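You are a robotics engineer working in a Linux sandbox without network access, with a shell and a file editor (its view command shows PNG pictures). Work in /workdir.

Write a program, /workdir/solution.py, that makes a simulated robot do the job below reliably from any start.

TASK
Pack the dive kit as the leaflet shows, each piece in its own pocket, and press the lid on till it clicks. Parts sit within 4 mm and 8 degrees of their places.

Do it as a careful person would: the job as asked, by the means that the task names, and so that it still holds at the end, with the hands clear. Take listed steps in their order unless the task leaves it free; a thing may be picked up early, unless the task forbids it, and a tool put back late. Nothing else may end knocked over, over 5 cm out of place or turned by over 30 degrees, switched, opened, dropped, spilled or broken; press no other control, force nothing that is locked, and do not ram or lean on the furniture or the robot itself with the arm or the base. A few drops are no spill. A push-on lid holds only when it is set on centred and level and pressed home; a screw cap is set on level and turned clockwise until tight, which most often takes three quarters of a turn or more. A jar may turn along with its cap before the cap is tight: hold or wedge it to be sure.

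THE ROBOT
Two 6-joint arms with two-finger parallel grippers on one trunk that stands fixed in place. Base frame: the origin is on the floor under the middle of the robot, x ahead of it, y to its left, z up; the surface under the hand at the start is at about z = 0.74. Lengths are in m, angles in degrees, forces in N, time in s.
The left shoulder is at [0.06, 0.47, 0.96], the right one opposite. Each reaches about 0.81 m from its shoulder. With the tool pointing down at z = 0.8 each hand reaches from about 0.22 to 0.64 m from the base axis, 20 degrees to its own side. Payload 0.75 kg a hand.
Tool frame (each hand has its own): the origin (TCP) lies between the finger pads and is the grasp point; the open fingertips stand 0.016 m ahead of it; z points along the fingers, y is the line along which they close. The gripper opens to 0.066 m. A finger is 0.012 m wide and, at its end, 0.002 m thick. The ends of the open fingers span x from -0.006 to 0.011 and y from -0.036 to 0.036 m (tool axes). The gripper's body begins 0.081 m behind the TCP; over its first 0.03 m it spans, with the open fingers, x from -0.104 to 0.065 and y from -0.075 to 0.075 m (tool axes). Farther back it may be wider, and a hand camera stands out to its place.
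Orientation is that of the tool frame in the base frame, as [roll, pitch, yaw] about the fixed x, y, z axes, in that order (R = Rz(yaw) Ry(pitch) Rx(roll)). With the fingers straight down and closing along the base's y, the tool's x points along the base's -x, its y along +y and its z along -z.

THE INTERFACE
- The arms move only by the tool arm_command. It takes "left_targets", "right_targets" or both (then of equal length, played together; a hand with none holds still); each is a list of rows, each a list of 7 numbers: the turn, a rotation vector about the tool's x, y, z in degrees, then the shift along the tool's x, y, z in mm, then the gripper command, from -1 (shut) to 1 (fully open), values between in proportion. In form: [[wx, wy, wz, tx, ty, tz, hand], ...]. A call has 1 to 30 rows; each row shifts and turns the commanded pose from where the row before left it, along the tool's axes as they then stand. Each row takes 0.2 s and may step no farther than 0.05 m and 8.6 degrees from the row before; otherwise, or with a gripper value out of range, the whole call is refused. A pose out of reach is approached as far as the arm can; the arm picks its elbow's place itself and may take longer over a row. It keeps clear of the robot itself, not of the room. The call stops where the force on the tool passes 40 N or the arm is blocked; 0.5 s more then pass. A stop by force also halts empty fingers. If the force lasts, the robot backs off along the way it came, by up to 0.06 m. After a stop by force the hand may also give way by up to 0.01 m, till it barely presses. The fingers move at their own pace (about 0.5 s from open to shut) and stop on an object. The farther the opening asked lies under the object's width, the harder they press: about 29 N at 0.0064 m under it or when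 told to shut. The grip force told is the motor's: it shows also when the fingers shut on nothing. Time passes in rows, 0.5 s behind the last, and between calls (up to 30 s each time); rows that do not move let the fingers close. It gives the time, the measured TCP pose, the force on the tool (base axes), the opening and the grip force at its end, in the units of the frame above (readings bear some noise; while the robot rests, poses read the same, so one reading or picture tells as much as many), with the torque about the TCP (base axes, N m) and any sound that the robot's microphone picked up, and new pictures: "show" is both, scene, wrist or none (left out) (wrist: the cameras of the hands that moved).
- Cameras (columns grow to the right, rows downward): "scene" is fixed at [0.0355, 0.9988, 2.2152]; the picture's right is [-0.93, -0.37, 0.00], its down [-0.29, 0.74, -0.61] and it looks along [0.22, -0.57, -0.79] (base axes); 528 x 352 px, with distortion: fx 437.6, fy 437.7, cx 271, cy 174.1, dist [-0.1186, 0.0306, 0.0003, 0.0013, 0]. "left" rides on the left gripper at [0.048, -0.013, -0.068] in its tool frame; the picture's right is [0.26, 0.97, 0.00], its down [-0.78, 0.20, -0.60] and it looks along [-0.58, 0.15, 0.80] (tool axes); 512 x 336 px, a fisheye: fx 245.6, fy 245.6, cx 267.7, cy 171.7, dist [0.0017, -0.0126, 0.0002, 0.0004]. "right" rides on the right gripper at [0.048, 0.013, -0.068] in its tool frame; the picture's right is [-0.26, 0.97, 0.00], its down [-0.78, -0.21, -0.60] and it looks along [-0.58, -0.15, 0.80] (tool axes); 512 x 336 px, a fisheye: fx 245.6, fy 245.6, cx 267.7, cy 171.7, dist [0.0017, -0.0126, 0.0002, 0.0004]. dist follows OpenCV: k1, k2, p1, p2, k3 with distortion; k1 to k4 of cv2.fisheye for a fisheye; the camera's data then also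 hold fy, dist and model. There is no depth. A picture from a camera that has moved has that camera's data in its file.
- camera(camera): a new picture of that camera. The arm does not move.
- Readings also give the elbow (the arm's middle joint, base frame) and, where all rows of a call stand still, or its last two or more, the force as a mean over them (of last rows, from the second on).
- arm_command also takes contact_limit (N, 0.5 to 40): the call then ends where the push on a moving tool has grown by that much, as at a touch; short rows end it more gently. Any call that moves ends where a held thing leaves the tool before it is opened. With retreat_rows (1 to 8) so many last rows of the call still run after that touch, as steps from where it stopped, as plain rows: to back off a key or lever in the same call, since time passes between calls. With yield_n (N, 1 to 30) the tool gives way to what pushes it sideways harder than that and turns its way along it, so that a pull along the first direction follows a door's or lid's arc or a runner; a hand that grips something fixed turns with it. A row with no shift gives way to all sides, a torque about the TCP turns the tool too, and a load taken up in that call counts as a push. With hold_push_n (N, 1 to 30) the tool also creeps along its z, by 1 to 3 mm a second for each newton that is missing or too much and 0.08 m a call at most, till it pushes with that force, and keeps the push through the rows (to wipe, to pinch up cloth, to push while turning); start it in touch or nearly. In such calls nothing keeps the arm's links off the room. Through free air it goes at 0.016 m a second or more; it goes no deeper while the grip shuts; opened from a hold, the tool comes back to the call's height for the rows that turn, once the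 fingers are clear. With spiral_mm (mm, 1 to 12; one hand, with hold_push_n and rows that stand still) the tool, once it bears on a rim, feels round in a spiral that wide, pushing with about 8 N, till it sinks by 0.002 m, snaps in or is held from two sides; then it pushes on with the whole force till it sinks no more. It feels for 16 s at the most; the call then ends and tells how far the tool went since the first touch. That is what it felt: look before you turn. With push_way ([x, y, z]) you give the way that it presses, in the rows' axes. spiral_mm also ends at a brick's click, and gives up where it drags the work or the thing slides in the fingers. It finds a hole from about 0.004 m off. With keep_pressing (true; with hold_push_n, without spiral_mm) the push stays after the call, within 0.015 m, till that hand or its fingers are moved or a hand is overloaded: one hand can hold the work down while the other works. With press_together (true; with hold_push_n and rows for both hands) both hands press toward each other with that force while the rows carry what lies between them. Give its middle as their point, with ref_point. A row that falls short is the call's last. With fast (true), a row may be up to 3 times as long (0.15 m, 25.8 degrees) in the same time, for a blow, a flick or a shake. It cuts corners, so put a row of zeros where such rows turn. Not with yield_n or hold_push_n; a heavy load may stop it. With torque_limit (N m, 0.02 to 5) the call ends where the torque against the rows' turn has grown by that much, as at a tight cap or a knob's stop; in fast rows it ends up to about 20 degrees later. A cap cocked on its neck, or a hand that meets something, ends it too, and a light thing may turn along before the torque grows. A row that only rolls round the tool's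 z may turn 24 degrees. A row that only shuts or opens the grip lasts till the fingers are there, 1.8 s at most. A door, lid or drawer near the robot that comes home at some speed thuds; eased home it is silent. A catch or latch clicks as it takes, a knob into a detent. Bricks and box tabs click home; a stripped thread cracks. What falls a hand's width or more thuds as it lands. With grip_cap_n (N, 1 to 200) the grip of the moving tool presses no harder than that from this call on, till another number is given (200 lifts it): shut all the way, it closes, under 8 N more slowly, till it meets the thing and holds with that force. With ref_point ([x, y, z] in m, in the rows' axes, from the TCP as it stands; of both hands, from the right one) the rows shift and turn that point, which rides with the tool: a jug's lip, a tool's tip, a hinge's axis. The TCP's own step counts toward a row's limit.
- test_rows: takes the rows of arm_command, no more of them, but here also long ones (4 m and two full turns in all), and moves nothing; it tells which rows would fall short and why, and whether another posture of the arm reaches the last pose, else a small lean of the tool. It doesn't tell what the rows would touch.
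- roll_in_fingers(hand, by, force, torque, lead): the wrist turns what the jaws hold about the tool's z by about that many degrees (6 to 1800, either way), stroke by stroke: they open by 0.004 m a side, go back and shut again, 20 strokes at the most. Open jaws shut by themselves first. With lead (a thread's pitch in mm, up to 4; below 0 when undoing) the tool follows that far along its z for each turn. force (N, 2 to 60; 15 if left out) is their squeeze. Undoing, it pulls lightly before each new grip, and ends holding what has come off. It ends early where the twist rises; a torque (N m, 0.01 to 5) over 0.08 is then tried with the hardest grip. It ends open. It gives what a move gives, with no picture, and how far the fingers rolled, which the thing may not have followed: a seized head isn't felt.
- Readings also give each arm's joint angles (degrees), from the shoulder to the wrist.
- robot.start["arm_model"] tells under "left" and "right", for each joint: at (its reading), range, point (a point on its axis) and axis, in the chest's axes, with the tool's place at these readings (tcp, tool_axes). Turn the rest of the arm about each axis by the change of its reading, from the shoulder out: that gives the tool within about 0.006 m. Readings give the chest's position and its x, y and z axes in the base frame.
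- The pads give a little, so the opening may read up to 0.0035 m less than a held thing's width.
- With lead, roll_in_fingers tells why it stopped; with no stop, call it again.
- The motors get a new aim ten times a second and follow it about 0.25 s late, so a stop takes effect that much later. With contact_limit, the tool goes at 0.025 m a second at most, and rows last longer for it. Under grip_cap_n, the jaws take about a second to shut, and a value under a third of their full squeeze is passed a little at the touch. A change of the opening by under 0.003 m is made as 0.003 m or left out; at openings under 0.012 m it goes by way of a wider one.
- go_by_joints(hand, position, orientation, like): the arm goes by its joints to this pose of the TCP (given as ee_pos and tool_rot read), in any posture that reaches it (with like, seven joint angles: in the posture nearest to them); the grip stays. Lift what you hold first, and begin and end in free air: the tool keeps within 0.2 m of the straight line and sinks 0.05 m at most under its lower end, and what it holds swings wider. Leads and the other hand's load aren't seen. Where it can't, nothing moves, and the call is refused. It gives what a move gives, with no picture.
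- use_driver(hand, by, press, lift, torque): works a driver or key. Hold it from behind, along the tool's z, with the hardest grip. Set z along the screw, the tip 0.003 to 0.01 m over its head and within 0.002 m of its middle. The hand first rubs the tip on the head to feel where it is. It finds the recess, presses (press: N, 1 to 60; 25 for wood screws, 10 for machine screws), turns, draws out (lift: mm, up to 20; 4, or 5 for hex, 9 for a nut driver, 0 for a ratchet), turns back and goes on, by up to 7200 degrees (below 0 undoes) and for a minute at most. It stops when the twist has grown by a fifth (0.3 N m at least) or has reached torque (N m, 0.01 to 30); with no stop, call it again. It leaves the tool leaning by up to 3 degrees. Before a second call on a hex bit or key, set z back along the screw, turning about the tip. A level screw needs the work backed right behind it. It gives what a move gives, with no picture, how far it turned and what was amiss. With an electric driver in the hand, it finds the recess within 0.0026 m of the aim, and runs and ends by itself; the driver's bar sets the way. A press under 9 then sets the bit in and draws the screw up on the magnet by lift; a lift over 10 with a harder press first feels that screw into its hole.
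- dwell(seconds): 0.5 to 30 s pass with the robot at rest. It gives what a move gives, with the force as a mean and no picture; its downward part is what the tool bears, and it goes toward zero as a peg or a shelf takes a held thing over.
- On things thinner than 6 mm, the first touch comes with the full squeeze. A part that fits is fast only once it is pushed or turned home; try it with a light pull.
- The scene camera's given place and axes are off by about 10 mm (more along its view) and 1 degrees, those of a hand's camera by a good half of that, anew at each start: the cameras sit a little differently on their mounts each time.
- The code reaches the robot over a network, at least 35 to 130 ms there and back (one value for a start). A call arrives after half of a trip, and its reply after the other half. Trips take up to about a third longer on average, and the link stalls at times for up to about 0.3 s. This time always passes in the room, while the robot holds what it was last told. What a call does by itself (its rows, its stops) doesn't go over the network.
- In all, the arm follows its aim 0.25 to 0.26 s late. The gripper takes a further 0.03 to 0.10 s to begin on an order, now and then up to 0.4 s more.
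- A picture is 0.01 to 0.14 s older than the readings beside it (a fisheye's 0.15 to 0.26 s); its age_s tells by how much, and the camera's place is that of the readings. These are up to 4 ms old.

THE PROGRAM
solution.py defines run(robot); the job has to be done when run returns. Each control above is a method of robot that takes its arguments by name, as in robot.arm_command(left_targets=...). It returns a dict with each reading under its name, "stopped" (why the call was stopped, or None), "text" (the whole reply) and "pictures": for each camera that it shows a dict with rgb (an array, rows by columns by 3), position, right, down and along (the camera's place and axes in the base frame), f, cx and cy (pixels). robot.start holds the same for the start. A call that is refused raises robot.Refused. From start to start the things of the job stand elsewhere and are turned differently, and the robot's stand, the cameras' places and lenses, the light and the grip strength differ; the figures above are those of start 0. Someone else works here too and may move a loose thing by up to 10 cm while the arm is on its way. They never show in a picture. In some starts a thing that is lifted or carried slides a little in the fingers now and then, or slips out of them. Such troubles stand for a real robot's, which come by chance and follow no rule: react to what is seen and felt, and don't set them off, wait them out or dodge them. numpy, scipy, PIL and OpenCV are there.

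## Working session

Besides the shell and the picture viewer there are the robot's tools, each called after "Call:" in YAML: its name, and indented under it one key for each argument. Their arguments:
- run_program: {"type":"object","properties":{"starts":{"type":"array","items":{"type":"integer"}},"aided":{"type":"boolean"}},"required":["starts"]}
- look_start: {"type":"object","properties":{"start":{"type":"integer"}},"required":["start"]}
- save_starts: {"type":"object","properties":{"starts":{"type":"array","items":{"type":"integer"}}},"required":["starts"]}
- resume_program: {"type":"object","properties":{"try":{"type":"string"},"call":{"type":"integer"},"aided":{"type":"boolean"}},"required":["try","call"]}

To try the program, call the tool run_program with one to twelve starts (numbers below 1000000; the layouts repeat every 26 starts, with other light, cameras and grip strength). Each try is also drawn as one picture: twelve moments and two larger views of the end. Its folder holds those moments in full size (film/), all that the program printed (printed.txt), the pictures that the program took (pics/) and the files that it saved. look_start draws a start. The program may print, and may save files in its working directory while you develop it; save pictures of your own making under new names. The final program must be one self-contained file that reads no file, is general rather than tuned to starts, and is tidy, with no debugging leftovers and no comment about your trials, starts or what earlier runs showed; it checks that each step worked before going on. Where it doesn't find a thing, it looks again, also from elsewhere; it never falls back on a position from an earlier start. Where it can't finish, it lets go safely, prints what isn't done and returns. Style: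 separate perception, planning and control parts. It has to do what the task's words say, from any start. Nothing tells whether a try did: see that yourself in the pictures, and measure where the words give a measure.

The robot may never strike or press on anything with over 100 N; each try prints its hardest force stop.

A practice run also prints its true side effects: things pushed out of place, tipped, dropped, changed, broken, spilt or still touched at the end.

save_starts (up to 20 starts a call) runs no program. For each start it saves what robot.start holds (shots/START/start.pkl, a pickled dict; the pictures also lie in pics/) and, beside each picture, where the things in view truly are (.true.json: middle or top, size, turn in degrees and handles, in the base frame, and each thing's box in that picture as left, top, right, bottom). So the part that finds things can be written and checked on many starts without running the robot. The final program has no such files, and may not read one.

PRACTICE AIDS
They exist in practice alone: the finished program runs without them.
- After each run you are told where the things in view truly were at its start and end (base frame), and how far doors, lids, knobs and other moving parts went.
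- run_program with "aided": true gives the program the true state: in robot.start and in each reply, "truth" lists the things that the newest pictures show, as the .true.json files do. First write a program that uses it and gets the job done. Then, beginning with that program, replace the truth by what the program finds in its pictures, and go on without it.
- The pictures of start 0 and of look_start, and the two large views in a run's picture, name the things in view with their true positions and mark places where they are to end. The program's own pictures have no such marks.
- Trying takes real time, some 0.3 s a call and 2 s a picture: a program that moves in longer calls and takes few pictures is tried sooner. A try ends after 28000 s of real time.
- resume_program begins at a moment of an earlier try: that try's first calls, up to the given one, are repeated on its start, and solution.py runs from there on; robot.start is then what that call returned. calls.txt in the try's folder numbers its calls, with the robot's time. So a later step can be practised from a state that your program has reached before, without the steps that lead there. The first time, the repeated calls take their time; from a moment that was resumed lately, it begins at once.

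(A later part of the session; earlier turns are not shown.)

View /workdir/view/scenes0.png

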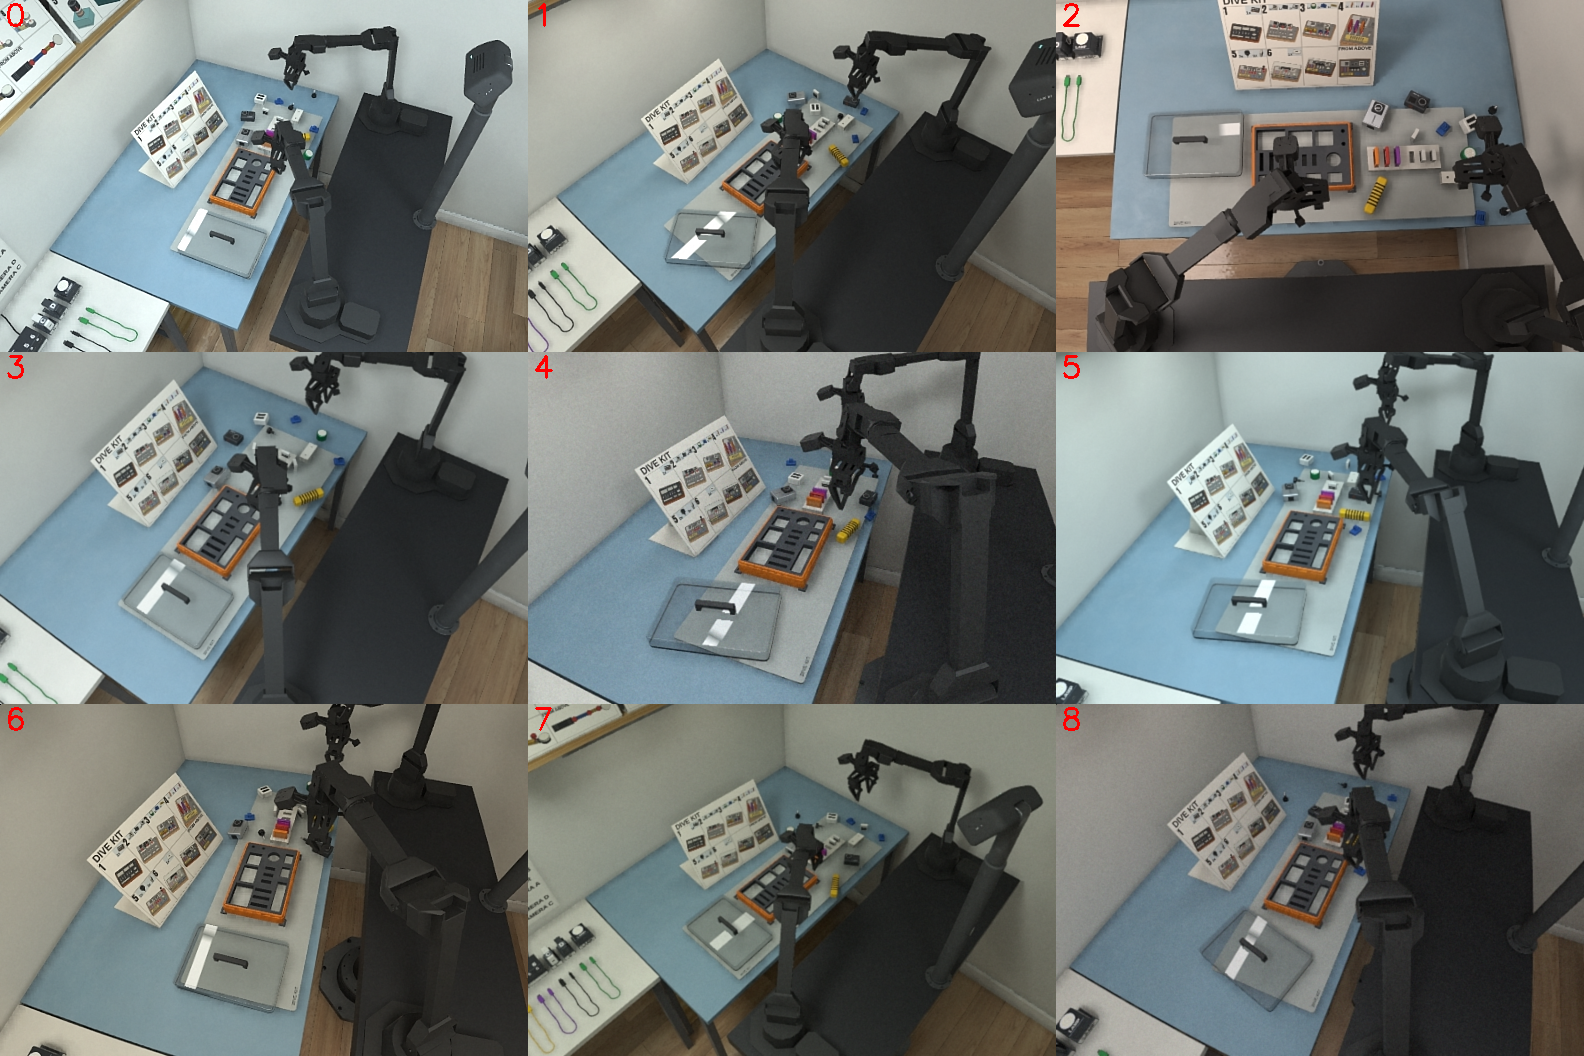

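```bash
cd /workdir; python3 -c "
import json, collections
D=collections.defaultdict(list)
for s in range(26):
    seen={}
    for c in ['scene','left','right']:
        t=json.load(open(f'shots/{s}/pics/000_{c}.true.json'))['things']
        for x in t:
            seen[(x['name'],tuple(x['centre']))]=x
    for k,x in sorted(seen.items()):
        D[x['name']].append((s,x))
    if len(seen)!=16: print(s,len(seen))
for n,l in D.items():
    print('==',n,l[0][1]['size'])
    if 'filter' in n:
        print(' '.join('%d:(%.3f,%.3f)'%(s,x['centre'][0],x['centre'][1]) for s,x in l)); continue
    print(' | '.join('%d:(%.2f,%.2f,%.3f) y%d t%d'%(s,*x['centre'],x['yaw'],x['tilt']) for s,x in l))
"; python3 -c "
import pickle, numpy as np
for s in range(26):
    st=pickle.load(open(f'/workdir/shots/{s}/start.pkl','rb'))
    p=st['pictures']
    print(s, st['left_ee_pos'], st['right_ee_pos'], st['chest position'], st['arm_model']['left']['point'][1], p['scene']['position'], p['scene']['f'], p['left']['f'], p['left']['cx'],p['left']['cy'],p['right']['f'],p['right']['rgb'].shape, p['scene']['rgb'].shape)
"
```

```text
== black knob screw [0.025, 0.025, 0.045]
0:(0.41,-0.59,0.762) y22 t180 | 0:(0.48,-0.46,0.761) y173 t90 | 1:(0.47,-0.41,0.761) y17 t90 | 1:(0.58,-0.29,0.761) y71 t90 | 2:(0.33,-0.55,0.762) y-33 t180 | 2:(0.64,-0.55,0.762) y-4 t180 | 3:(0.42,-0.17,0.761) y-165 t90 | 3:(0.60,-0.42,0.761) y83 t90 | 4:(0.34,-0.48,0.765) y-161 t160 | 4:(0.42,-0.32,0.761) y114 t90 | 5:(0.38,-0.33,0.753) y-88 t91 | 5:(0.69,-0.35,0.753) y90 t91 | 6:(0.41,-0.19,0.761) y-112 t90 | 6:(0.57,-0.17,0.761) y30 t90 | 7:(0.62,-0.37,0.761) y121 t90 | 7:(0.75,-0.36,0.762) y101 t180 | 8:(0.55,-0.58,0.753) y-97 t90 | 8:(0.74,-0.40,0.762) y96 t180 | 9:(0.43,-0.39,0.761) y-64 t90 | 9:(0.78,-0.41,0.749) y-15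 t72 | 10:(0.59,-0.44,0.761) y127 t90 | 10:(0.62,-0.54,0.762) y-26 t180 | 11:(0.55,-0.42,0.761) y-107 t90 | 11:(0.57,-0.32,0.761) y153 t90 | 12:(0.38,-0.56,0.762) y69 t180 | 12:(0.66,-0.50,0.760) y-72 t90 | 13:(0.32,-0.27,0.761) y-61 t90 | 13:(0.34,-0.44,0.761) y2 t90 | 14:(0.36,-0.07,0.761) y-178 t90 | 14:(0.59,-0.45,0.770) y-95 t180 | 15:(0.40,-0.13,0.761) y-35 t90 | 15:(0.70,-0.31,0.761) y-42 t90 | 16:(0.42,-0.20,0.761) y-68 t90 | 16:(0.48,-0.60,0.762) y6 t180 | 17:(0.28,-0.31,0.761) y17 t90 | 17:(0.49,-0.51,0.761) y105 t90 | 18:(0.43,-0.48,0.762) y-117 t180 | 18:(0.43,-0.33,0.761) y3 t90 | 19:(0.55,-0.55,0.762) y16 t180 | 19:(0.64,-0.33,0.761) y-115 t90 | 20:(0.35,-0.35,0.761) y101 t90 | 20:(0.73,-0.20,0.762) y152 t180 | 21:(0.36,-0.41,0.761) y109 t90 | 21:(0.43,-0.18,0.761) y45 t90 | 22:(0.40,-0.17,0.761) y149 t90 | 22:(0.63,-0.35,0.761) y114 t90 | 23:(0.37,-0.48,0.770) y141 t180 | 23:(0.47,-0.49,0.761) y169 t90 | 24:(0.40,-0.24,0.761) y-173 t90 | 24:(0.70,-0.33,0.749) y13 t72 | 25:(0.35,-0.36,0.761) y-148 t90 | 25:(0.47,-0.53,0.762) y107 t180
== blue buckle [0.04, 0.026, 0.026]
0:(0.34,-0.36,0.761) y-178 t0 | 0:(0.55,-0.47,0.758) y36 t15 | 1:(0.35,-0.35,0.761) y132 t0 | 1:(0.42,-0.53,0.753) y102 t0 | 2:(0.32,-0.47,0.753) y-12 t0 | 2:(0.58,-0.39,0.761) y-46 t0 | 3:(0.32,-0.43,0.760) y40 t20 | 3:(0.57,-0.54,0.753) y47 t0 | 4:(0.31,-0.21,0.757) y-103 t24 | 4:(0.69,-0.46,0.753) y-162 t0 | 5:(0.38,-0.45,0.761) y-145 t0 | 5:(0.41,-0.09,0.761) y-116 t0 | 6:(0.34,-0.55,0.753) y37 t0 | 6:(0.65,-0.27,0.761) y-161 t0 | 7:(0.37,-0.51,0.753) y-49 t0 | 7:(0.54,-0.50,0.753) y-7 t0 | 8:(0.31,-0.58,0.753) y-169 t0 | 8:(0.31,-0.13,0.761) y-13 t0 | 9:(0.39,-0.23,0.761) y0 t0 | 9:(0.60,-0.50,0.753) y-165 t0 | 10:(0.32,-0.24,0.759) y22 t17 | 10:(0.55,-0.51,0.753) y-147 t0 | 11:(0.41,-0.31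,0.761) y-115 t0 | 11:(0.62,-0.42,0.761) y20 t0 | 12:(0.34,-0.26,0.761) y167 t0 | 12:(0.37,-0.39,0.761) y-103 t0 | 13:(0.29,-0.36,0.761) y-105 t0 | 13:(0.72,-0.34,0.753) y-145 t0 | 14:(0.32,-0.17,0.757) y90 t30 | 14:(0.54,-0.51,0.753) y165 t0 | 15:(0.38,-0.07,0.761) y59 t0 | 15:(0.41,-0.38,0.761) y22 t0 | 16:(0.42,-0.37,0.761) y132 t0 | 16:(0.42,-0.07,0.761) y-99 t0 | 17:(0.32,-0.40,0.761) y-129 t0 | 17:(0.59,-0.55,0.753) y-132 t0 | 18:(0.35,-0.42,0.761) y-3 t0 | 18:(0.35,-0.10,0.761) y-157 t0 | 19:(0.42,-0.18,0.761) y143 t0 | 19:(0.66,-0.40,0.761) y-14 t0 | 20:(0.37,-0.51,0.753) y-59 t0 | 20:(0.58,-0.48,0.756) y-145 t23 | 21:(0.32,-0.11,0.759) y152 t20 | 21:(0.50,-0.53,0.753) y-80 t0 | 22:(0.33,-0.34,0.761) y15 t0 | 22:(0.57,-0.51,0.753) y45 t0 | 23:(0.43,-0.59,0.753) y-163 t0 | 23:(0.58,-0.23,0.761) y47 t0 | 24:(0.38,-0.53,0.753) y136 t0 | 24:(0.49,-0.53,0.753) y-81 t0 | 25:(0.31,-0.47,0.761) y-179 t0 | 25:(0.59,-0.52,0.758) y109 t16
== clear case lid [0.286, 0.196, 0.062]
0:(0.47,0.33,0.779) y1 t0 | 1:(0.48,0.35,0.779) y35 t0 | 2:(0.56,0.35,0.778) y-91 t2 | 3:(0.50,0.31,0.779) y0 t0 | 4:(0.58,0.34,0.779) y13 t0 | 5:(0.63,0.34,0.779) y-172 t3 | 6:(0.52,0.34,0.779) y179 t3 | 7:(0.50,0.31,0.779) y0 t0 | 8:(0.50,0.28,0.779) y-14 t0 | 9:(0.55,0.31,0.779) y0 t0 | 10:(0.50,0.31,0.779) y0 t0 | 11:(0.50,0.31,0.779) y0 t0 | 12:(0.47,0.25,0.779) y-177 t0 | 13:(0.45,0.26,0.779) y0 t0 | 14:(0.47,0.34,0.779) y1 t0 | 15:(0.53,0.35,0.779) y89 t0 | 16:(0.63,0.34,0.778) y179 t2 | 17:(0.41,0.30,0.779) y-8 t0 | 18:(0.46,0.35,0.779) y-103 t0 | 19:(0.52,0.32,0.779) y3 t0 | 20:(0.51,0.35,0.779) y83 t0 | 21:(0.47,0.35,0.779) y6 t0 | 22:(0.50,0.34,0.779) y-99 t0 | 23:(0.50,0.26,0.779) y0 t0 | 24:(0.52,0.35,0.779) y-100 t0 | 25:(0.45,0.26,0.779) y0 t0
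== green dive light [0.04, 0.04, 0.03]
0:(0.32,-0.20,0.760) y-167 t20 | 1:(0.68,-0.25,0.755) y-178 t0 | 2:(0.50,-0.45,0.763) y39 t0 | 3:(0.44,-0.51,0.755) y66 t0 | 4:(0.50,-0.43,0.763) y-2 t0 | 5:(0.64,-0.40,0.763) y-96 t0 | 6:(0.44,-0.53,0.755) y-74 t0 | 7:(0.70,-0.26,0.755) y102 t0 | 8:(0.42,-0.58,0.755) y28 t0 | 9:(0.45,-0.31,0.763) y149 t0 | 10:(0.36,-0.52,0.755) y-40 t0 | 11:(0.50,-0.53,0.755) y145 t0 | 12:(0.41,-0.29,0.763) y45 t0 | 13:(0.33,-0.57,0.755) y-113 t0 | 14:(0.64,-0.15,0.763) y-88 t0 | 15:(0.75,-0.42,0.755) y-24 t0 | 16:(0.36,-0.46,0.760) y-173 t18 | 17:(0.47,-0.59,0.755) y-36 t0 | 18:(0.65,-0.43,0.763) y157 t0 | 19:(0.60,-0.50,0.755) y-66 t0 | 20:(0.61,-0.31,0.763) y88 t0 | 21:(0.75,-0.50,0.755) y-179 t0 | 22:(0.59,-0.41,0.763) y-49 t0 | 23:(0.58,-0.52,0.759) y59 t16 | 24:(0.72,-0.41,0.755) y32 t0 | 25:(0.51,-0.48,0.763) y-89 t0
== kit camera [0.066, 0.046, 0.031]
0:(0.65,-0.32,0.763) y18 t0 | 1:(0.50,-0.54,0.755) y-170 t0 | 2:(0.67,-0.32,0.761) y-121 t9 | 3:(0.72,-0.33,0.755) y179 t0 | 4:(0.34,-0.29,0.763) y79 t0 | 5:(0.45,-0.30,0.763) y174 t0 | 6:(0.34,-0.16,0.763) y161 t0 | 7:(0.38,-0.30,0.763) y32 t0 | 8:(0.57,-0.36,0.763) y-16 t0 | 9:(0.62,-0.30,0.763) y82 t0 | 10:(0.60,-0.26,0.763) y41 t0 | 11:(0.64,-0.32,0.763) y-180 t0 | 12:(0.75,-0.33,0.755) y145 t0 | 13:(0.64,-0.44,0.760) y-36 t7 | 14:(0.60,-0.35,0.763) y-31 t0 | 15:(0.63,-0.52,0.755) y-57 t0 | 16:(0.71,-0.31,0.762) y70 t12 | 17:(0.59,-0.37,0.763) y36 t0 | 18:(0.52,-0.43,0.763) y161 t0 | 19:(0.41,-0.11,0.763) y170 t0 | 20:(0.45,-0.53,0.755) y175 t0 | 21:(0.69,-0.37,0.760) y-126 t7 | 22:(0.74,-0.28,0.755) y-37 t0 | 23:(0.77,-0.33,0.755) y-178 t0 | 24:(0.41,-0.30,0.763) y-15 t0 | 25:(0.62,-0.35,0.761) y-3 t11
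== orange filter [0.052, 0.01, 0.044]
0:(0.500,-0.180) 1:(0.500,-0.180) 2:(0.500,-0.180) 3:(0.500,-0.180) 4:(0.500,-0.180) 5:(0.550,-0.180) 6:(0.500,-0.180) 7:(0.500,-0.180) 8:(0.450,-0.230) 9:(0.550,-0.180) 10:(0.500,-0.180) 11:(0.500,-0.180) 12:(0.500,-0.230) 13:(0.450,-0.230) 14:(0.500,-0.180) 15:(0.550,-0.180) 16:(0.550,-0.180) 17:(0.450,-0.230) 18:(0.500,-0.180) 19:(0.550,-0.180) 20:(0.500,-0.180) 21:(0.500,-0.180) 22:(0.500,-0.180) 23:(0.500,-0.230) 24:(0.500,-0.180) 25:(0.450,-0.230)
== purple filter [0.052, 0.01, 0.044]
0:(0.500,-0.240) 1:(0.500,-0.240) 2:(0.500,-0.240) 3:(0.500,-0.240) 4:(0.500,-0.240) 5:(0.550,-0.240) 6:(0.500,-0.240) 7:(0.500,-0.240) 8:(0.450,-0.290) 9:(0.550,-0.240) 10:(0.500,-0.240) 11:(0.500,-0.240) 12:(0.500,-0.290) 13:(0.450,-0.290) 14:(0.500,-0.240) 15:(0.550,-0.240) 16:(0.550,-0.240) 17:(0.450,-0.290) 18:(0.500,-0.240) 19:(0.550,-0.240) 20:(0.500,-0.240) 21:(0.500,-0.240) 22:(0.500,-0.240) 23:(0.500,-0.290) 24:(0.500,-0.240) 25:(0.450,-0.290)
== red filter [0.052, 0.01, 0.044]
0:(0.500,-0.210) 1:(0.500,-0.210) 2:(0.500,-0.210) 3:(0.500,-0.210) 4:(0.500,-0.210) 5:(0.550,-0.210) 6:(0.500,-0.210) 7:(0.500,-0.210) 8:(0.450,-0.260) 9:(0.550,-0.210) 10:(0.500,-0.210) 11:(0.500,-0.210) 12:(0.500,-0.260) 13:(0.450,-0.260) 14:(0.500,-0.210) 15:(0.550,-0.210) 16:(0.550,-0.210) 17:(0.450,-0.260) 18:(0.500,-0.210) 19:(0.550,-0.210) 20:(0.500,-0.210) 21:(0.500,-0.210) 22:(0.500,-0.210) 23:(0.500,-0.260) 24:(0.500,-0.210) 25:(0.450,-0.260)
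== silver housing [0.08, 0.058, 0.04]
0:(0.61,-0.19,0.768) y-85 t0 | 1:(0.70,-0.40,0.764) y42 t6 | 2:(0.63,-0.19,0.768) y-25 t0 | 3:(0.67,-0.13,0.766) y-93 t13 | 4:(0.62,-0.20,0.768) y-129 t0 | 5:(0.70,-0.25,0.768) y-67 t0 | 6:(0.67,-0.18,0.766) y-93 t12 | 7:(0.61,-0.19,0.768) y-85 t0 | 8:(0.56,-0.24,0.768) y-85 t0 | 9:(0.69,-0.17,0.768) y11 t0 | 10:(0.36,-0.04,0.768) y-99 t0 | 11:(0.64,-0.19,0.768) y-138 t0 | 12:(0.65,-0.24,0.768) y104 t0 | 13:(0.57,-0.26,0.768) y-82 t0 | 14:(0.71,-0.38,0.760) y180 t0 | 15:(0.66,-0.18,0.768) y-22 t0 | 16:(0.69,-0.19,0.768) y-154 t0 | 17:(0.58,-0.22,0.768) y-166 t0 | 18:(0.64,-0.20,0.768) y168 t0 | 19:(0.68,-0.22,0.768) y49 t0 | 20:(0.60,-0.22,0.768) y-180 t0 | 21:(0.64,-0.22,0.768) y37 t0 | 22:(0.64,-0.22,0.768) y-179 t0 | 23:(0.35,-0.10,0.768) y118 t0 | 24:(0.57,-0.49,0.765) y-30 t7 | 25:(0.55,-0.24,0.768) y-159 t0
== twin charger [0.05, 0.044, 0.028]
0:(0.64,-0.45,0.762) y1 t0 | 1:(0.59,-0.39,0.762) y-49 t0 | 2:(0.60,-0.47,0.760) y-64 t13 | 3:(0.68,-0.47,0.758) y-165 t11 | 4:(0.62,-0.33,0.762) y-6 t0 | 5:(0.71,-0.52,0.754) y77 t0 | 6:(0.62,-0.43,0.762) y-136 t0 | 7:(0.61,-0.45,0.762) y32 t0 | 8:(0.46,-0.46,0.762) y-79 t0 | 9:(0.51,-0.56,0.754) y149 t0 | 10:(0.52,-0.43,0.762) y87 t0 | 11:(0.75,-0.36,0.754) y-163 t0 | 12:(0.59,-0.44,0.762) y76 t0 | 13:(0.48,-0.53,0.759) y100 t11 | 14:(0.35,-0.41,0.762) y-132 t0 | 15:(0.65,-0.39,0.762) y-170 t0 | 16:(0.73,-0.41,0.758) y-116 t9 | 17:(0.58,-0.47,0.762) y-21 t0 | 18:(0.77,-0.30,0.754) y-153 t0 | 19:(0.73,-0.43,0.759) y-13 t10 | 20:(0.67,-0.42,0.760) y-135 t11 | 21:(0.42,-0.31,0.762) y-68 t0 | 22:(0.45,-0.52,0.754) y-74 t0 | 23:(0.70,-0.52,0.754) y-75 t0 | 24:(0.60,-0.21,0.762) y-124 t0 | 25:(0.59,-0.44,0.762) y54 t0
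== white battery [0.032, 0.011, 0.034]
0:(0.50,-0.34,0.769) y0 t0 | 0:(0.50,-0.32,0.769) y0 t0 | 0:(0.58,-0.38,0.765) y-4 t0 | 1:(0.50,-0.34,0.769) y0 t0 | 1:(0.50,-0.32,0.769) y0 t0 | 1:(0.65,-0.48,0.757) y166 t0 | 2:(0.50,-0.34,0.769) y0 t0 | 2:(0.50,-0.32,0.769) y0 t0 | 2:(0.57,-0.30,0.765) y-33 t0 | 3:(0.45,-0.32,0.765) y-48 t0 | 3:(0.50,-0.34,0.769) y0 t0 | 3:(0.62,-0.32,0.765) y114 t0 | 4:(0.50,-0.34,0.769) y0 t0 | 4:(0.50,-0.32,0.769) y0 t0 | 4:(0.52,-0.52,0.757) y-131 t0 | 5:(0.53,-0.52,0.757) y89 t0 | 5:(0.55,-0.32,0.769) y0 t0 | 5:(0.57,-0.40,0.765) y-47 t0 | 6:(0.45,-0.33,0.765) y134 t0 | 6:(0.50,-0.34,0.769) y0 t0 | 6:(0.55,-0.32,0.765) y98 t0 | 7:(0.46,-0.50,0.757) y35 t0 | 7:(0.50,-0.34,0.769) y0 t0 | 7:(0.50,-0.32,0.769) y0 t0 | 8:(0.38,-0.37,0.765) y-79 t0 | 8:(0.45,-0.40,0.769) y0 t0 | 8:(0.45,-0.36,0.769) y0 t0 | 9:(0.55,-0.34,0.769) y0 t0 | 9:(0.55,-0.32,0.769) y0 t0 | 9:(0.72,-0.41,0.745) y87 t90 | 10:(0.47,-0.39,0.765) y-95 t0 | 10:(0.50,-0.34,0.769) y0 t0 | 10:(0.60,-0.39,0.765) y52 t0 | 11:(0.33,-0.26,0.765) y3 t0 | 11:(0.50,-0.34,0.769) y0 t0 | 11:(0.50,-0.32,0.769) y0 t0 | 12:(0.40,-0.53,0.757) y165 t0 | 12:(0.50,-0.40,0.769) y0 t0 | 12:(0.50,-0.36,0.769) y0 t0 | 13:(0.40,-0.36,0.765) y-31 t0 | 13:(0.43,-0.44,0.765) y100 t0 | 13:(0.57,-0.54,0.756) y-72 t90 | 14:(0.50,-0.34,0.769) y0 t0 | 14:(0.50,-0.32,0.769) y0 t0 | 14:(0.63,-0.25,0.765) y117 t0 | 15:(0.55,-0.49,0.757) y-106 t0 | 15:(0.55,-0.34,0.769) y0 t0 | 15:(0.55,-0.32,0.769) y0 t0 | 16:(0.55,-0.34,0.769) y0 t0 | 16:(0.55,-0.32,0.769) y0 t0 | 17:(0.28,-0.52,0.757) y-18 t0 | 17:(0.45,-0.36,0.769) y0 t0 | 17:(0.48,-0.45,0.753) y1 t90 | 18:(0.31,-0.03,0.757) y-90 t0 | 18:(0.50,-0.34,0.769) y0 t0 | 18:(0.50,-0.32,0.769) y0 t0 | 19:(0.55,-0.32,0.769) y0 t0 | 19:(0.59,-0.31,0.765) y-96 t0 | 19:(0.69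,-0.33,0.765) y-89 t0 | 20:(0.43,-0.21,0.765) y116 t0 | 20:(0.50,-0.34,0.769) y0 t0 | 20:(0.51,-0.38,0.765) y-165 t0 | 21:(0.37,-0.23,0.765) y160 t0 | 21:(0.50,-0.34,0.769) y0 t0 | 21:(0.50,-0.32,0.769) y0 t0 | 22:(0.50,-0.34,0.769) y0 t0 | 22:(0.50,-0.32,0.769) y0 t0 | 22:(0.68,-0.46,0.745) y-117 t90 | 23:(0.50,-0.19,0.765) y-14 t0 | 23:(0.50,-0.40,0.769) y0 t0 | 23:(0.50,-0.36,0.769) y0 t0 | 24:(0.35,-0.20,0.765) y-79 t0 | 24:(0.50,-0.34,0.769) y0 t0 | 24:(0.50,-0.32,0.769) y0 t0 | 25:(0.45,-0.40,0.769) y0 t0 | 25:(0.45,-0.36,0.769) y0 t0 | 25:(0.62,-0.23,0.757) y68 t0
== yellow float [0.11, 0.028, 0.028]
0:(0.39,-0.28,0.762) y-156 t0 | 1:(0.35,-0.23,0.762) y159 t0 | 2:(0.39,-0.17,0.762) y-27 t0 | 3:(0.34,-0.22,0.762) y55 t0 | 4:(0.36,-0.09,0.762) y-105 t0 | 5:(0.43,-0.17,0.762) y-179 t0 | 6:(0.36,-0.30,0.762) y-31 t0 | 7:(0.34,-0.13,0.762) y123 t0 | 8:(0.37,-0.27,0.762) y-113 t0 | 9:(0.41,0.02,0.762) y116 t0 | 10:(0.41,-0.18,0.762) y-64 t0 | 11:(0.36,-0.18,0.762) y130 t0 | 12:(0.35,0.00,0.762) y-128 t0 | 13:(0.32,-0.21,0.762) y-8 t0 | 14:(0.36,-0.25,0.762) y166 t0 | 15:(0.43,-0.18,0.762) y177 t0 | 16:(0.38,-0.20,0.762) y88 t0 | 17:(0.36,-0.28,0.762) y71 t0 | 18:(0.36,-0.25,0.762) y-134 t0 | 19:(0.40,0.11,0.762) y133 t0 | 20:(0.34,-0.15,0.762) y75 t0 | 21:(0.41,-0.52,0.754) y179 t0 | 22:(0.35,-0.25,0.762) y47 t0 | 23:(0.39,-0.32,0.762) y-65 t0 | 24:(0.35,0.07,0.762) y98 t0 | 25:(0.29,-0.28,0.762) y-126 t0
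== slotted holder [0.21, 0.07, 0.016]
16:(0.55,-0.26,0.756) y-90 t0
0 [0.3485, 0.0595, 0.9724] [0.4371, -0.3309, 1.0304] [-0.0002, 0.0, 0.9601] [0.06, 0.47, 0.0] [0.0355 0.9988 2.2152] 437.6 245.6 267.7 171.7 245.6 (336, 512, 3) (352, 528, 3)
1 [0.3481, 0.0629, 0.9719] [0.3212, -0.2676, 1.0826] [-0.0, 0.0002, 0.9598] [0.06, 0.47, 0.0] [-0.1594  0.6895  1.9268] 391.0 245.6 267.7 171.7 245.6 (336, 512, 3) (352, 528, 3)
2 [0.3527, 0.04, 1.0255] [0.3795, -0.3757, 0.9991] [0.0001, -0.0, 0.96] [0.06, 0.47, 0.0] [ 0.2046 -0.0176  1.9358] 422.7 245.6 267.7 171.7 245.6 (336, 512, 3) (352, 528, 3)
3 [0.3543, 0.0113, 1.0041] [0.4005, -0.3819, 1.0338] [0.0001, 0.0, 0.9598] [0.06, 0.47, 0.0] [-0.0101  0.6068  1.9848] 437.6 245.6 267.7 171.7 245.6 (336, 512, 3) (352, 528, 3)
4 [0.3428, 0.089, 1.0046] [0.4105, -0.2861, 1.0049] [-0.0002, 0.0001, 0.9601] [0.06, 0.47, 0.0] [0.2045 0.7783 1.4675] 356.8 245.6 267.7 171.7 245.6 (336, 512, 3) (352, 528, 3)
5 [0.3516, 0.0392, 1.0069] [0.3594, -0.262, 1.0955] [0.0001, 0.0, 0.9602] [0.06, 0.47, 0.0] [0.2396 1.0745 1.6824] 437.6 245.6 267.7 171.7 245.6 (336, 512, 3) (352, 528, 3)
6 [0.3457, 0.0773, 1.0402] [0.3472, -0.2329, 1.0728] [-0.0, -0.0, 0.9599] [0.06, 0.47, 0.0] [0.335  0.6392 1.602 ] 312.4 245.6 267.7 171.7 245.6 (336, 512, 3) (352, 528, 3)
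7 [0.3528, 0.0259, 0.9716] [0.3812, -0.3216, 1.1036] [0.0, 0.0001, 0.9602] [0.06, 0.47, 0.0] [-0.3297  0.8245  2.1544] 437.6 245.6 267.7 171.7 245.6 (336, 512, 3) (352, 528, 3)
8 [0.289, -0.0142, 0.9709] [0.3814, -0.3675, 0.9971] [-0.0001, -0.0001, 0.96] [0.06, 0.47, 0.0] [0.1468 0.5466 1.6191] 312.4 245.6 267.7 171.7 245.6 (336, 512, 3) (352, 528, 3)
9 [0.2775, 0.0866, 1.0858] [0.3172, -0.1579, 1.0313] [-0.0, -0.0001, 0.96] [0.06, 0.47, 0.0] [0.2726 0.5012 1.6604] 324.3 245.6 267.7 171.7 245.6 (336, 512, 3) (352, 528, 3)
10 [0.3516, 0.0414, 0.9717] [0.3448, -0.2367, 1.0127] [-0.0001, -0.0, 0.9598] [0.06, 0.47, 0.0] [0.4322 0.7483 1.4575] 343.5 245.6 267.7 171.7 245.6 (336, 512, 3) (352, 528, 3)
11 [0.3533, 0.028, 1.0162] [0.4254, -0.3125, 1.0446] [0.0001, 0.0, 0.96] [0.06, 0.47, 0.0] [0.276  0.0789 1.8616] 350.1 245.6 267.7 171.7 245.6 (336, 512, 3) (352, 528, 3)
12 [0.3494, 0.0554, 0.9724] [0.3674, -0.3268, 1.0288] [-0.0001, 0.0001, 0.9598] [0.06, 0.47, 0.0] [-0.0945  0.4788  1.9467] 437.6 245.6 267.7 171.7 245.6 (336, 512, 3) (352, 528, 3)
13 [0.354, 0.0036, 0.9712] [0.3794, -0.3492, 1.0419] [-0.0001, 0.0, 0.9601] [0.06, 0.47, 0.0] [-0.1443  0.6727  1.7948] 437.6 245.6 267.7 171.7 245.6 (336, 512, 3) (352, 528, 3)
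14 [0.3534, 0.018, 0.9714] [0.3253, -0.2631, 1.0838] [0.0, 0.0002, 0.9599] [0.06, 0.47, 0.0] [0.4309 0.7914 1.4199] 333.2 245.6 267.7 171.7 245.6 (336, 512, 3) (352, 528, 3)
15 [0.3444, 0.0812, 1.0355] [0.3926, -0.3289, 1.0485] [0.0001, 0.0001, 0.9598] [0.06, 0.47, 0.0] [0.2655 0.0876 1.9281] 423.1 245.6 267.7 171.7 245.6 (336, 512, 3) (352, 528, 3)
16 [0.338, 0.1049, 0.973] [0.4468, -0.2822, 0.9958] [-0.0, -0.0, 0.9601] [0.06, 0.47, 0.0] [0.0205 0.3637 1.6984] 413.2 245.6 267.7 171.7 245.6 (336, 512, 3) (352, 528, 3)
17 [0.3537, 0.0155, 1.0066] [0.3076, -0.3185, 1.0715] [0.0, -0.0002, 0.9601] [0.06, 0.47, 0.0] [0.3188 0.7141 1.4811] 317.7 245.6 267.7 171.7 245.6 (336, 512, 3) (352, 528, 3)
18 [0.3492, 0.0574, 0.9724] [0.4002, -0.2898, 1.0284] [-0.0001, 0.0, 0.96] [0.06, 0.47, 0.0] [0.2505 0.1244 1.8794] 318.2 245.6 267.7 171.7 245.6 (336, 512, 3) (352, 528, 3)
19 [0.3431, 0.0877, 0.9731] [0.3139, -0.164, 1.0766] [0.0001, -0.0, 0.9601] [0.06, 0.47, 0.0] [0.5345 0.7625 1.4101] 353.9 245.6 267.7 171.7 245.6 (336, 512, 3) (352, 528, 3)
20 [0.3524, 0.0325, 0.9723] [0.328, -0.3235, 1.0429] [-0.0001, -0.0001, 0.96] [0.06, 0.47, 0.0] [-0.4142  0.9312  2.1318] 437.6 245.6 267.7 171.7 245.6 (336, 512, 3) (352, 528, 3)
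21 [0.2888, -0.0182, 0.9718] [0.378, -0.4053, 1.0037] [0.0, -0.0002, 0.9598] [0.06, 0.47, 0.0] [0.0667 0.7019 2.0137] 416.1 245.6 267.7 171.7 245.6 (336, 512, 3) (352, 528, 3)
22 [0.3513, 0.043, 1.0202] [0.4332, -0.3756, 1.0798] [0.0001, -0.0002, 0.9599] [0.06, 0.47, 0.0] [-0.1807  0.7979  1.7937] 437.6 245.6 267.7 171.7 245.6 (336, 512, 3) (352, 528, 3)
23 [0.2887, 0.0311, 1.0416] [0.42, -0.409, 1.0738] [-0.0001, -0.0003, 0.9598] [0.06, 0.47, 0.0] [0.0072 1.2533 1.8588] 437.6 245.6 267.7 171.7 245.6 (336, 512, 3) (352, 528, 3)
24 [0.3473, 0.0672, 1.0121] [0.3305, -0.2567, 1.1034] [-0.0001, 0.0002, 0.9598] [0.06, 0.47, 0.0] [0.3241 1.02   1.7862] 396.6 245.6 267.7 171.7 245.6 (336, 512, 3) (352, 528, 3)
25 [0.2881, -0.0258, 0.9711] [0.3633, -0.4784, 1.007] [-0.0, 0.0, 0.9599] [0.06, 0.47, 0.0] [-0.5208  0.7348  1.4537] 437.6 245.6 267.7 171.7 245.6 (336, 512, 3) (352, 528, 3)
```

View /workdir/view/scenes9.png

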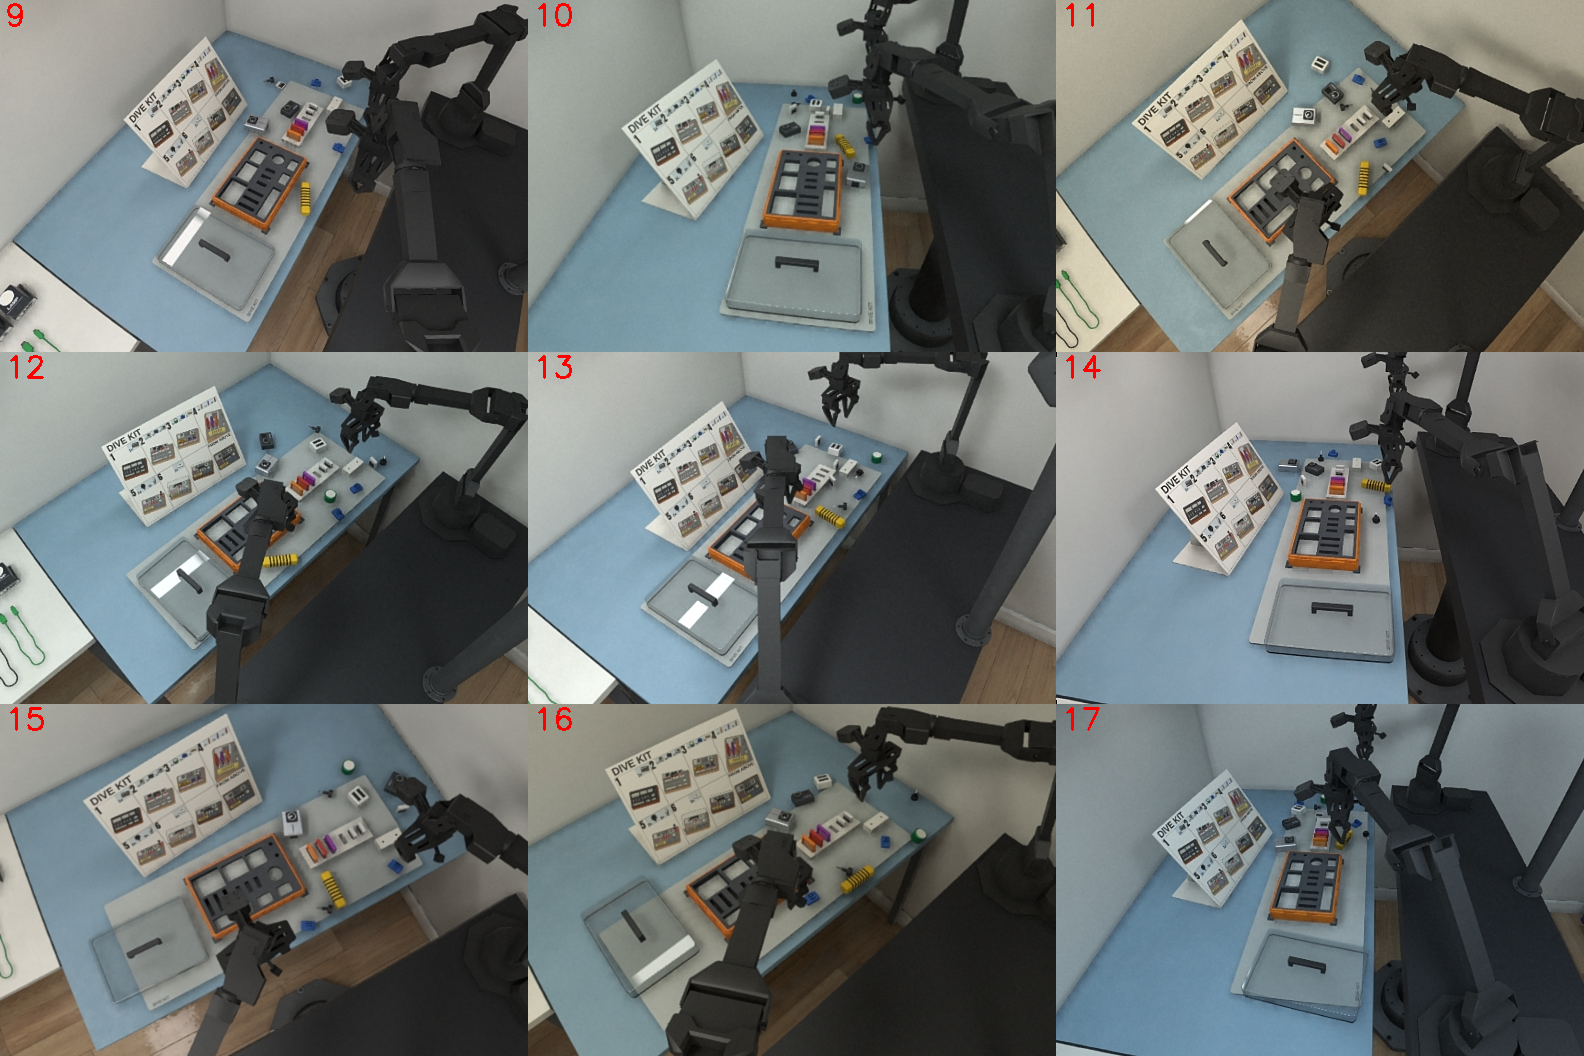

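Call:
look_start:
  start: 2

```text
clock: 0.0
left_ee_pos: [0.3527, 0.04, 1.0255]
left_tool_rot: [179.4, -0.3, 180.0]
left_contact_force: [-0.3, 0.8, -0.8]
left_wrist_torque: [-0.02, -0.06, 0.02]
left_gripper_width: 0.066
left_grip_force: 0.0
left_joint angles: [55.8, 37.3, 0.0, 40.7, 0.0, 102.7, 55.7]
left_elbow: [0.189, 0.281, 1.163]
right_ee_pos: [0.3795, -0.3757, 0.9991]
right_tool_rot: [-179.7, -0.5, -179.9]
right_contact_force: [0.6, -0.5, 0.2]
right_wrist_torque: [-0.01, 0.04, -0.03]
right_gripper_width: 0.066
right_grip_force: 0.0
right_joint angles: [16.5, -3.3, 0.0, 105.7, -0.1, 78.2, 16.5]
right_elbow: [0.0999, -0.458, 1.2631]
chest position: [0.0001, -0.0, 0.96]
chest axes: [[1.0, 0.0, 0.0], [0.0, 1.0, 0.0], [0.0, 0.0, 1.0]]
pictures: runs/003_start2/pics/000_scene.png, runs/003_start2/pics/000_right.png, runs/003_start2/pics/000_left.png
```

```bash
cd /workdir; ls -R runs; python3 -c "
import cv2
i=cv2.imread('runs/003_start2/pics/000_scene.png')
cv2.imwrite('view/a.png',cv2.resize(i,None,fx=3,fy=3,interpolation=cv2.INTER_CUBIC))
i=cv2.imread('shots/2/pics/000_scene.png')
cv2.imwrite('view/b.png',cv2.resize(i[0:240,70:470],None,fx=4,fy=4,interpolation=cv2.INTER_CUBIC))
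"
```

```text
runs:
003_start2

runs/003_start2:
pics

runs/003_start2/pics:
000_left.json
000_left.png
000_right.json
000_right.png
000_scene.json
000_scene.png
```

View /workdir/view/b.png

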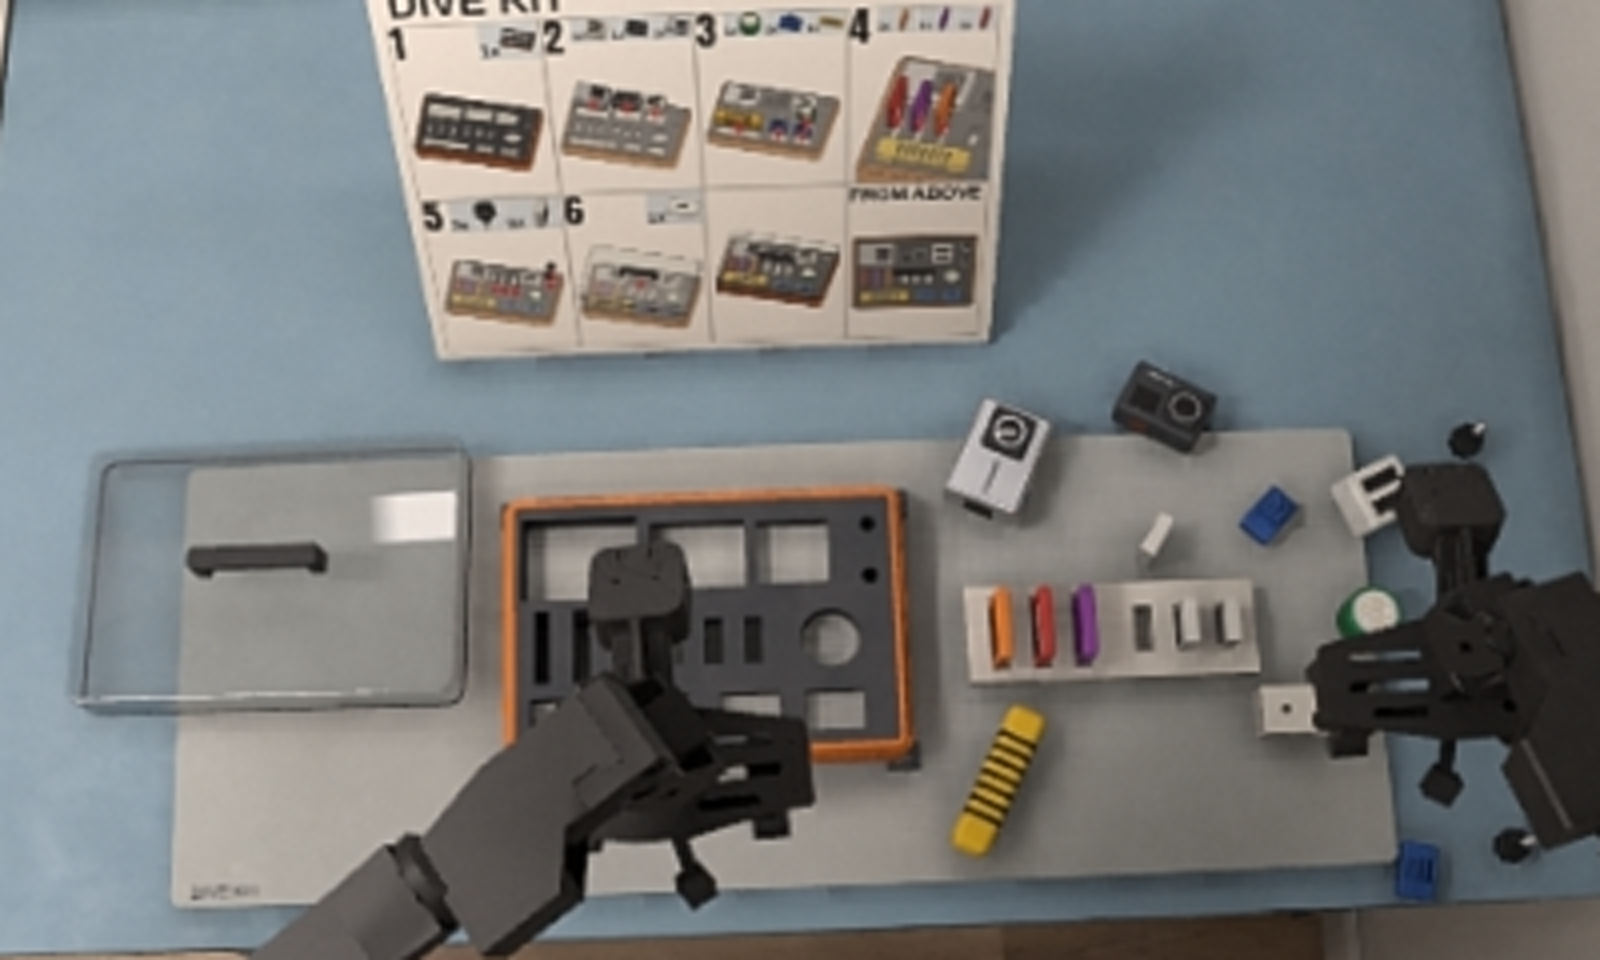

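```bash
mkdir -p /workdir/dev && cd /workdir && cat > dev/base.py <<'EOF'
import numpy as np, cv2, pickle, os, time
from scipy.spatial.transform import Rotation as Rot

def rpy(a): return Rot.from_euler('xyz', a, degrees=True).as_matrix()
def rotv(v): return Rot.from_rotvec(np.radians(v)).as_matrix()
def logv(R): return np.degrees(Rot.from_matrix(R).as_rotvec())
def Rz(a): return rotv([0,0,a])
def Ry(a): return rotv([0,a,0])
def Rx(a): return rotv([a,0,0])
DOWN = np.diag([-1.,1,-1])
def tool_R(yaw, tilt=0., tilt_dir=None):
    """yaw 0: default. tilt: fingers lean towards direction tilt_dir (default: yaw)."""
    if tilt_dir is None: tilt_dir = yaw
    return Rz(tilt_dir) @ Ry(-tilt) @ Rz(yaw - tilt_dir) @ DOWN

class Exp:
    def __init__(s, robot):
        s.r = robot; s.last = robot.start; s.log = [('start', {}, s.strip(robot.start))]
        s.cmd = {h: s.meas(h) for h in ('left','right')}
        s.grip = {'left':1.,'right':1.}
    def strip(s, d): return d
    def meas(s, h): return np.array(s.last[h+'_ee_pos']), rpy(s.last[h+'_tool_rot'])
    def call(s, name, **kw):
        t=time.time()
        r = getattr(s.r, name)(**kw)
        if 'left_ee_pos' in r or 'right_ee_pos' in r: s.last = {**s.last, **r}
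        s.log.append((name, kw, r, {h:(s.cmd[h][0].copy(), s.cmd[h][1].copy()) for h in s.cmd}))
        return r
    def rows(s, h, p, R, step=0.03, ang=7., hold=0):
        p0,R0 = s.cmd[h]; w = logv(R0.T@R); d = np.array(p)-p0
        n = int(max(1, np.ceil(np.linalg.norm(d)/step), np.ceil(np.linalg.norm(w)/ang)))
        out=[]
        for k in range(n):
            Rk = R0@rotv(w*k/n)
            out.append([*(w/n), *(Rk.T@d/n*1000), s.grip[h]])
        out += [[0,0,0,0,0,0,s.grip[h]]]*hold
        return [[float(x) for x in r] for r in out]
    def move(s, h, p, R, show=None, step=0.03, hold=0, quiet=False, **kw):
        rows = s.rows(h,p,R,step=step,hold=hold)
        s.cmd[h] = (np.array(p,float), R)
        while rows:
            part, rows = rows[:30], rows[30:]
            a = {h+'_targets':part, **kw}
            if show and not rows: a['show']=show
            r = s.call('arm_command', **a)
        pm,Rm = s.meas(h)
        if not quiet: print(h,'cmd',np.round(p,4),'err mm',np.round((pm-p)*1000,1),'deg',np.round(logv(Rm@R.T),1),'F',r[h+'_contact_force'],'q',r[h+'_joint angles'],'t',r['clock'],r['stopped'])
        return r
    def save(s): pickle.dump(s.log, open('log.pkl','wb'))
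EOF
cat > dev/e1.py <<'EOF'
def run(robot):
    print(os.getcwd(), os.listdir('.'))
    e = Exp(robot)
    try:
        r=e.move('left',[0.40,0.15,0.97],tool_R(0),show='wrist'); print(r['text']); print(r.keys())
        e.move('left',[0.55,0.18,0.95],tool_R(0,25),show='wrist')
        e.move('left',[0.66,0.16,0.93],tool_R(0,35),show='wrist')
        e.move('left',[0.66,0.10,0.93],tool_R(-25,40),show='wrist')
        e.move('left',[0.62,0.12,0.97],tool_R(-25,35),show='wrist')
        e.move('left',[0.45,0.10,0.90],tool_R(0,-15),show='wrist')
        e.move('left',[0.42,0.06,0.86],tool_R(-10,-5),show='wrist')
        e.move('left',[0.50,0.10,0.84],tool_R(-30,10),show='wrist')
        e.move('left',[0.42,0.33,0.90],tool_R(0,0),show='wrist')
        e.move('right',[0.45,-0.25,0.90],tool_R(0,0),show='wrist')
        e.move('right',[0.55,-0.22,0.85],tool_R(20,10),show='wrist')
        e.move('right',[0.60,-0.33,0.84],tool_R(10,10),show='wrist')
        e.move('right',[0.55,-0.45,0.83],tool_R(0,0),show='wrist')
        e.move('right',[0.44,-0.46,0.83],tool_R(0,0),show='wrist')
        e.move('right',[0.35,-0.3,0.85],tool_R(0,-10),show='wrist')
        e.move('right',[0.35,-0.25,0.92],tool_R(20,0))
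        e.move('right',[0.45,-0.05,0.87],tool_R(30,0),show='both')
        e.move('right',[0.52,-0.05,0.84],tool_R(40,15),show='wrist')
        e.move('right',[0.62,-0.05,0.95],tool_R(30,40),show='wrist')
        e.move('right',[0.68,-0.10,0.92],tool_R(25,50),show='wrist')
    finally:
        e.save()
EOF
cat dev/base.py dev/e1.py > solution.py
```

```text
(no output)
```

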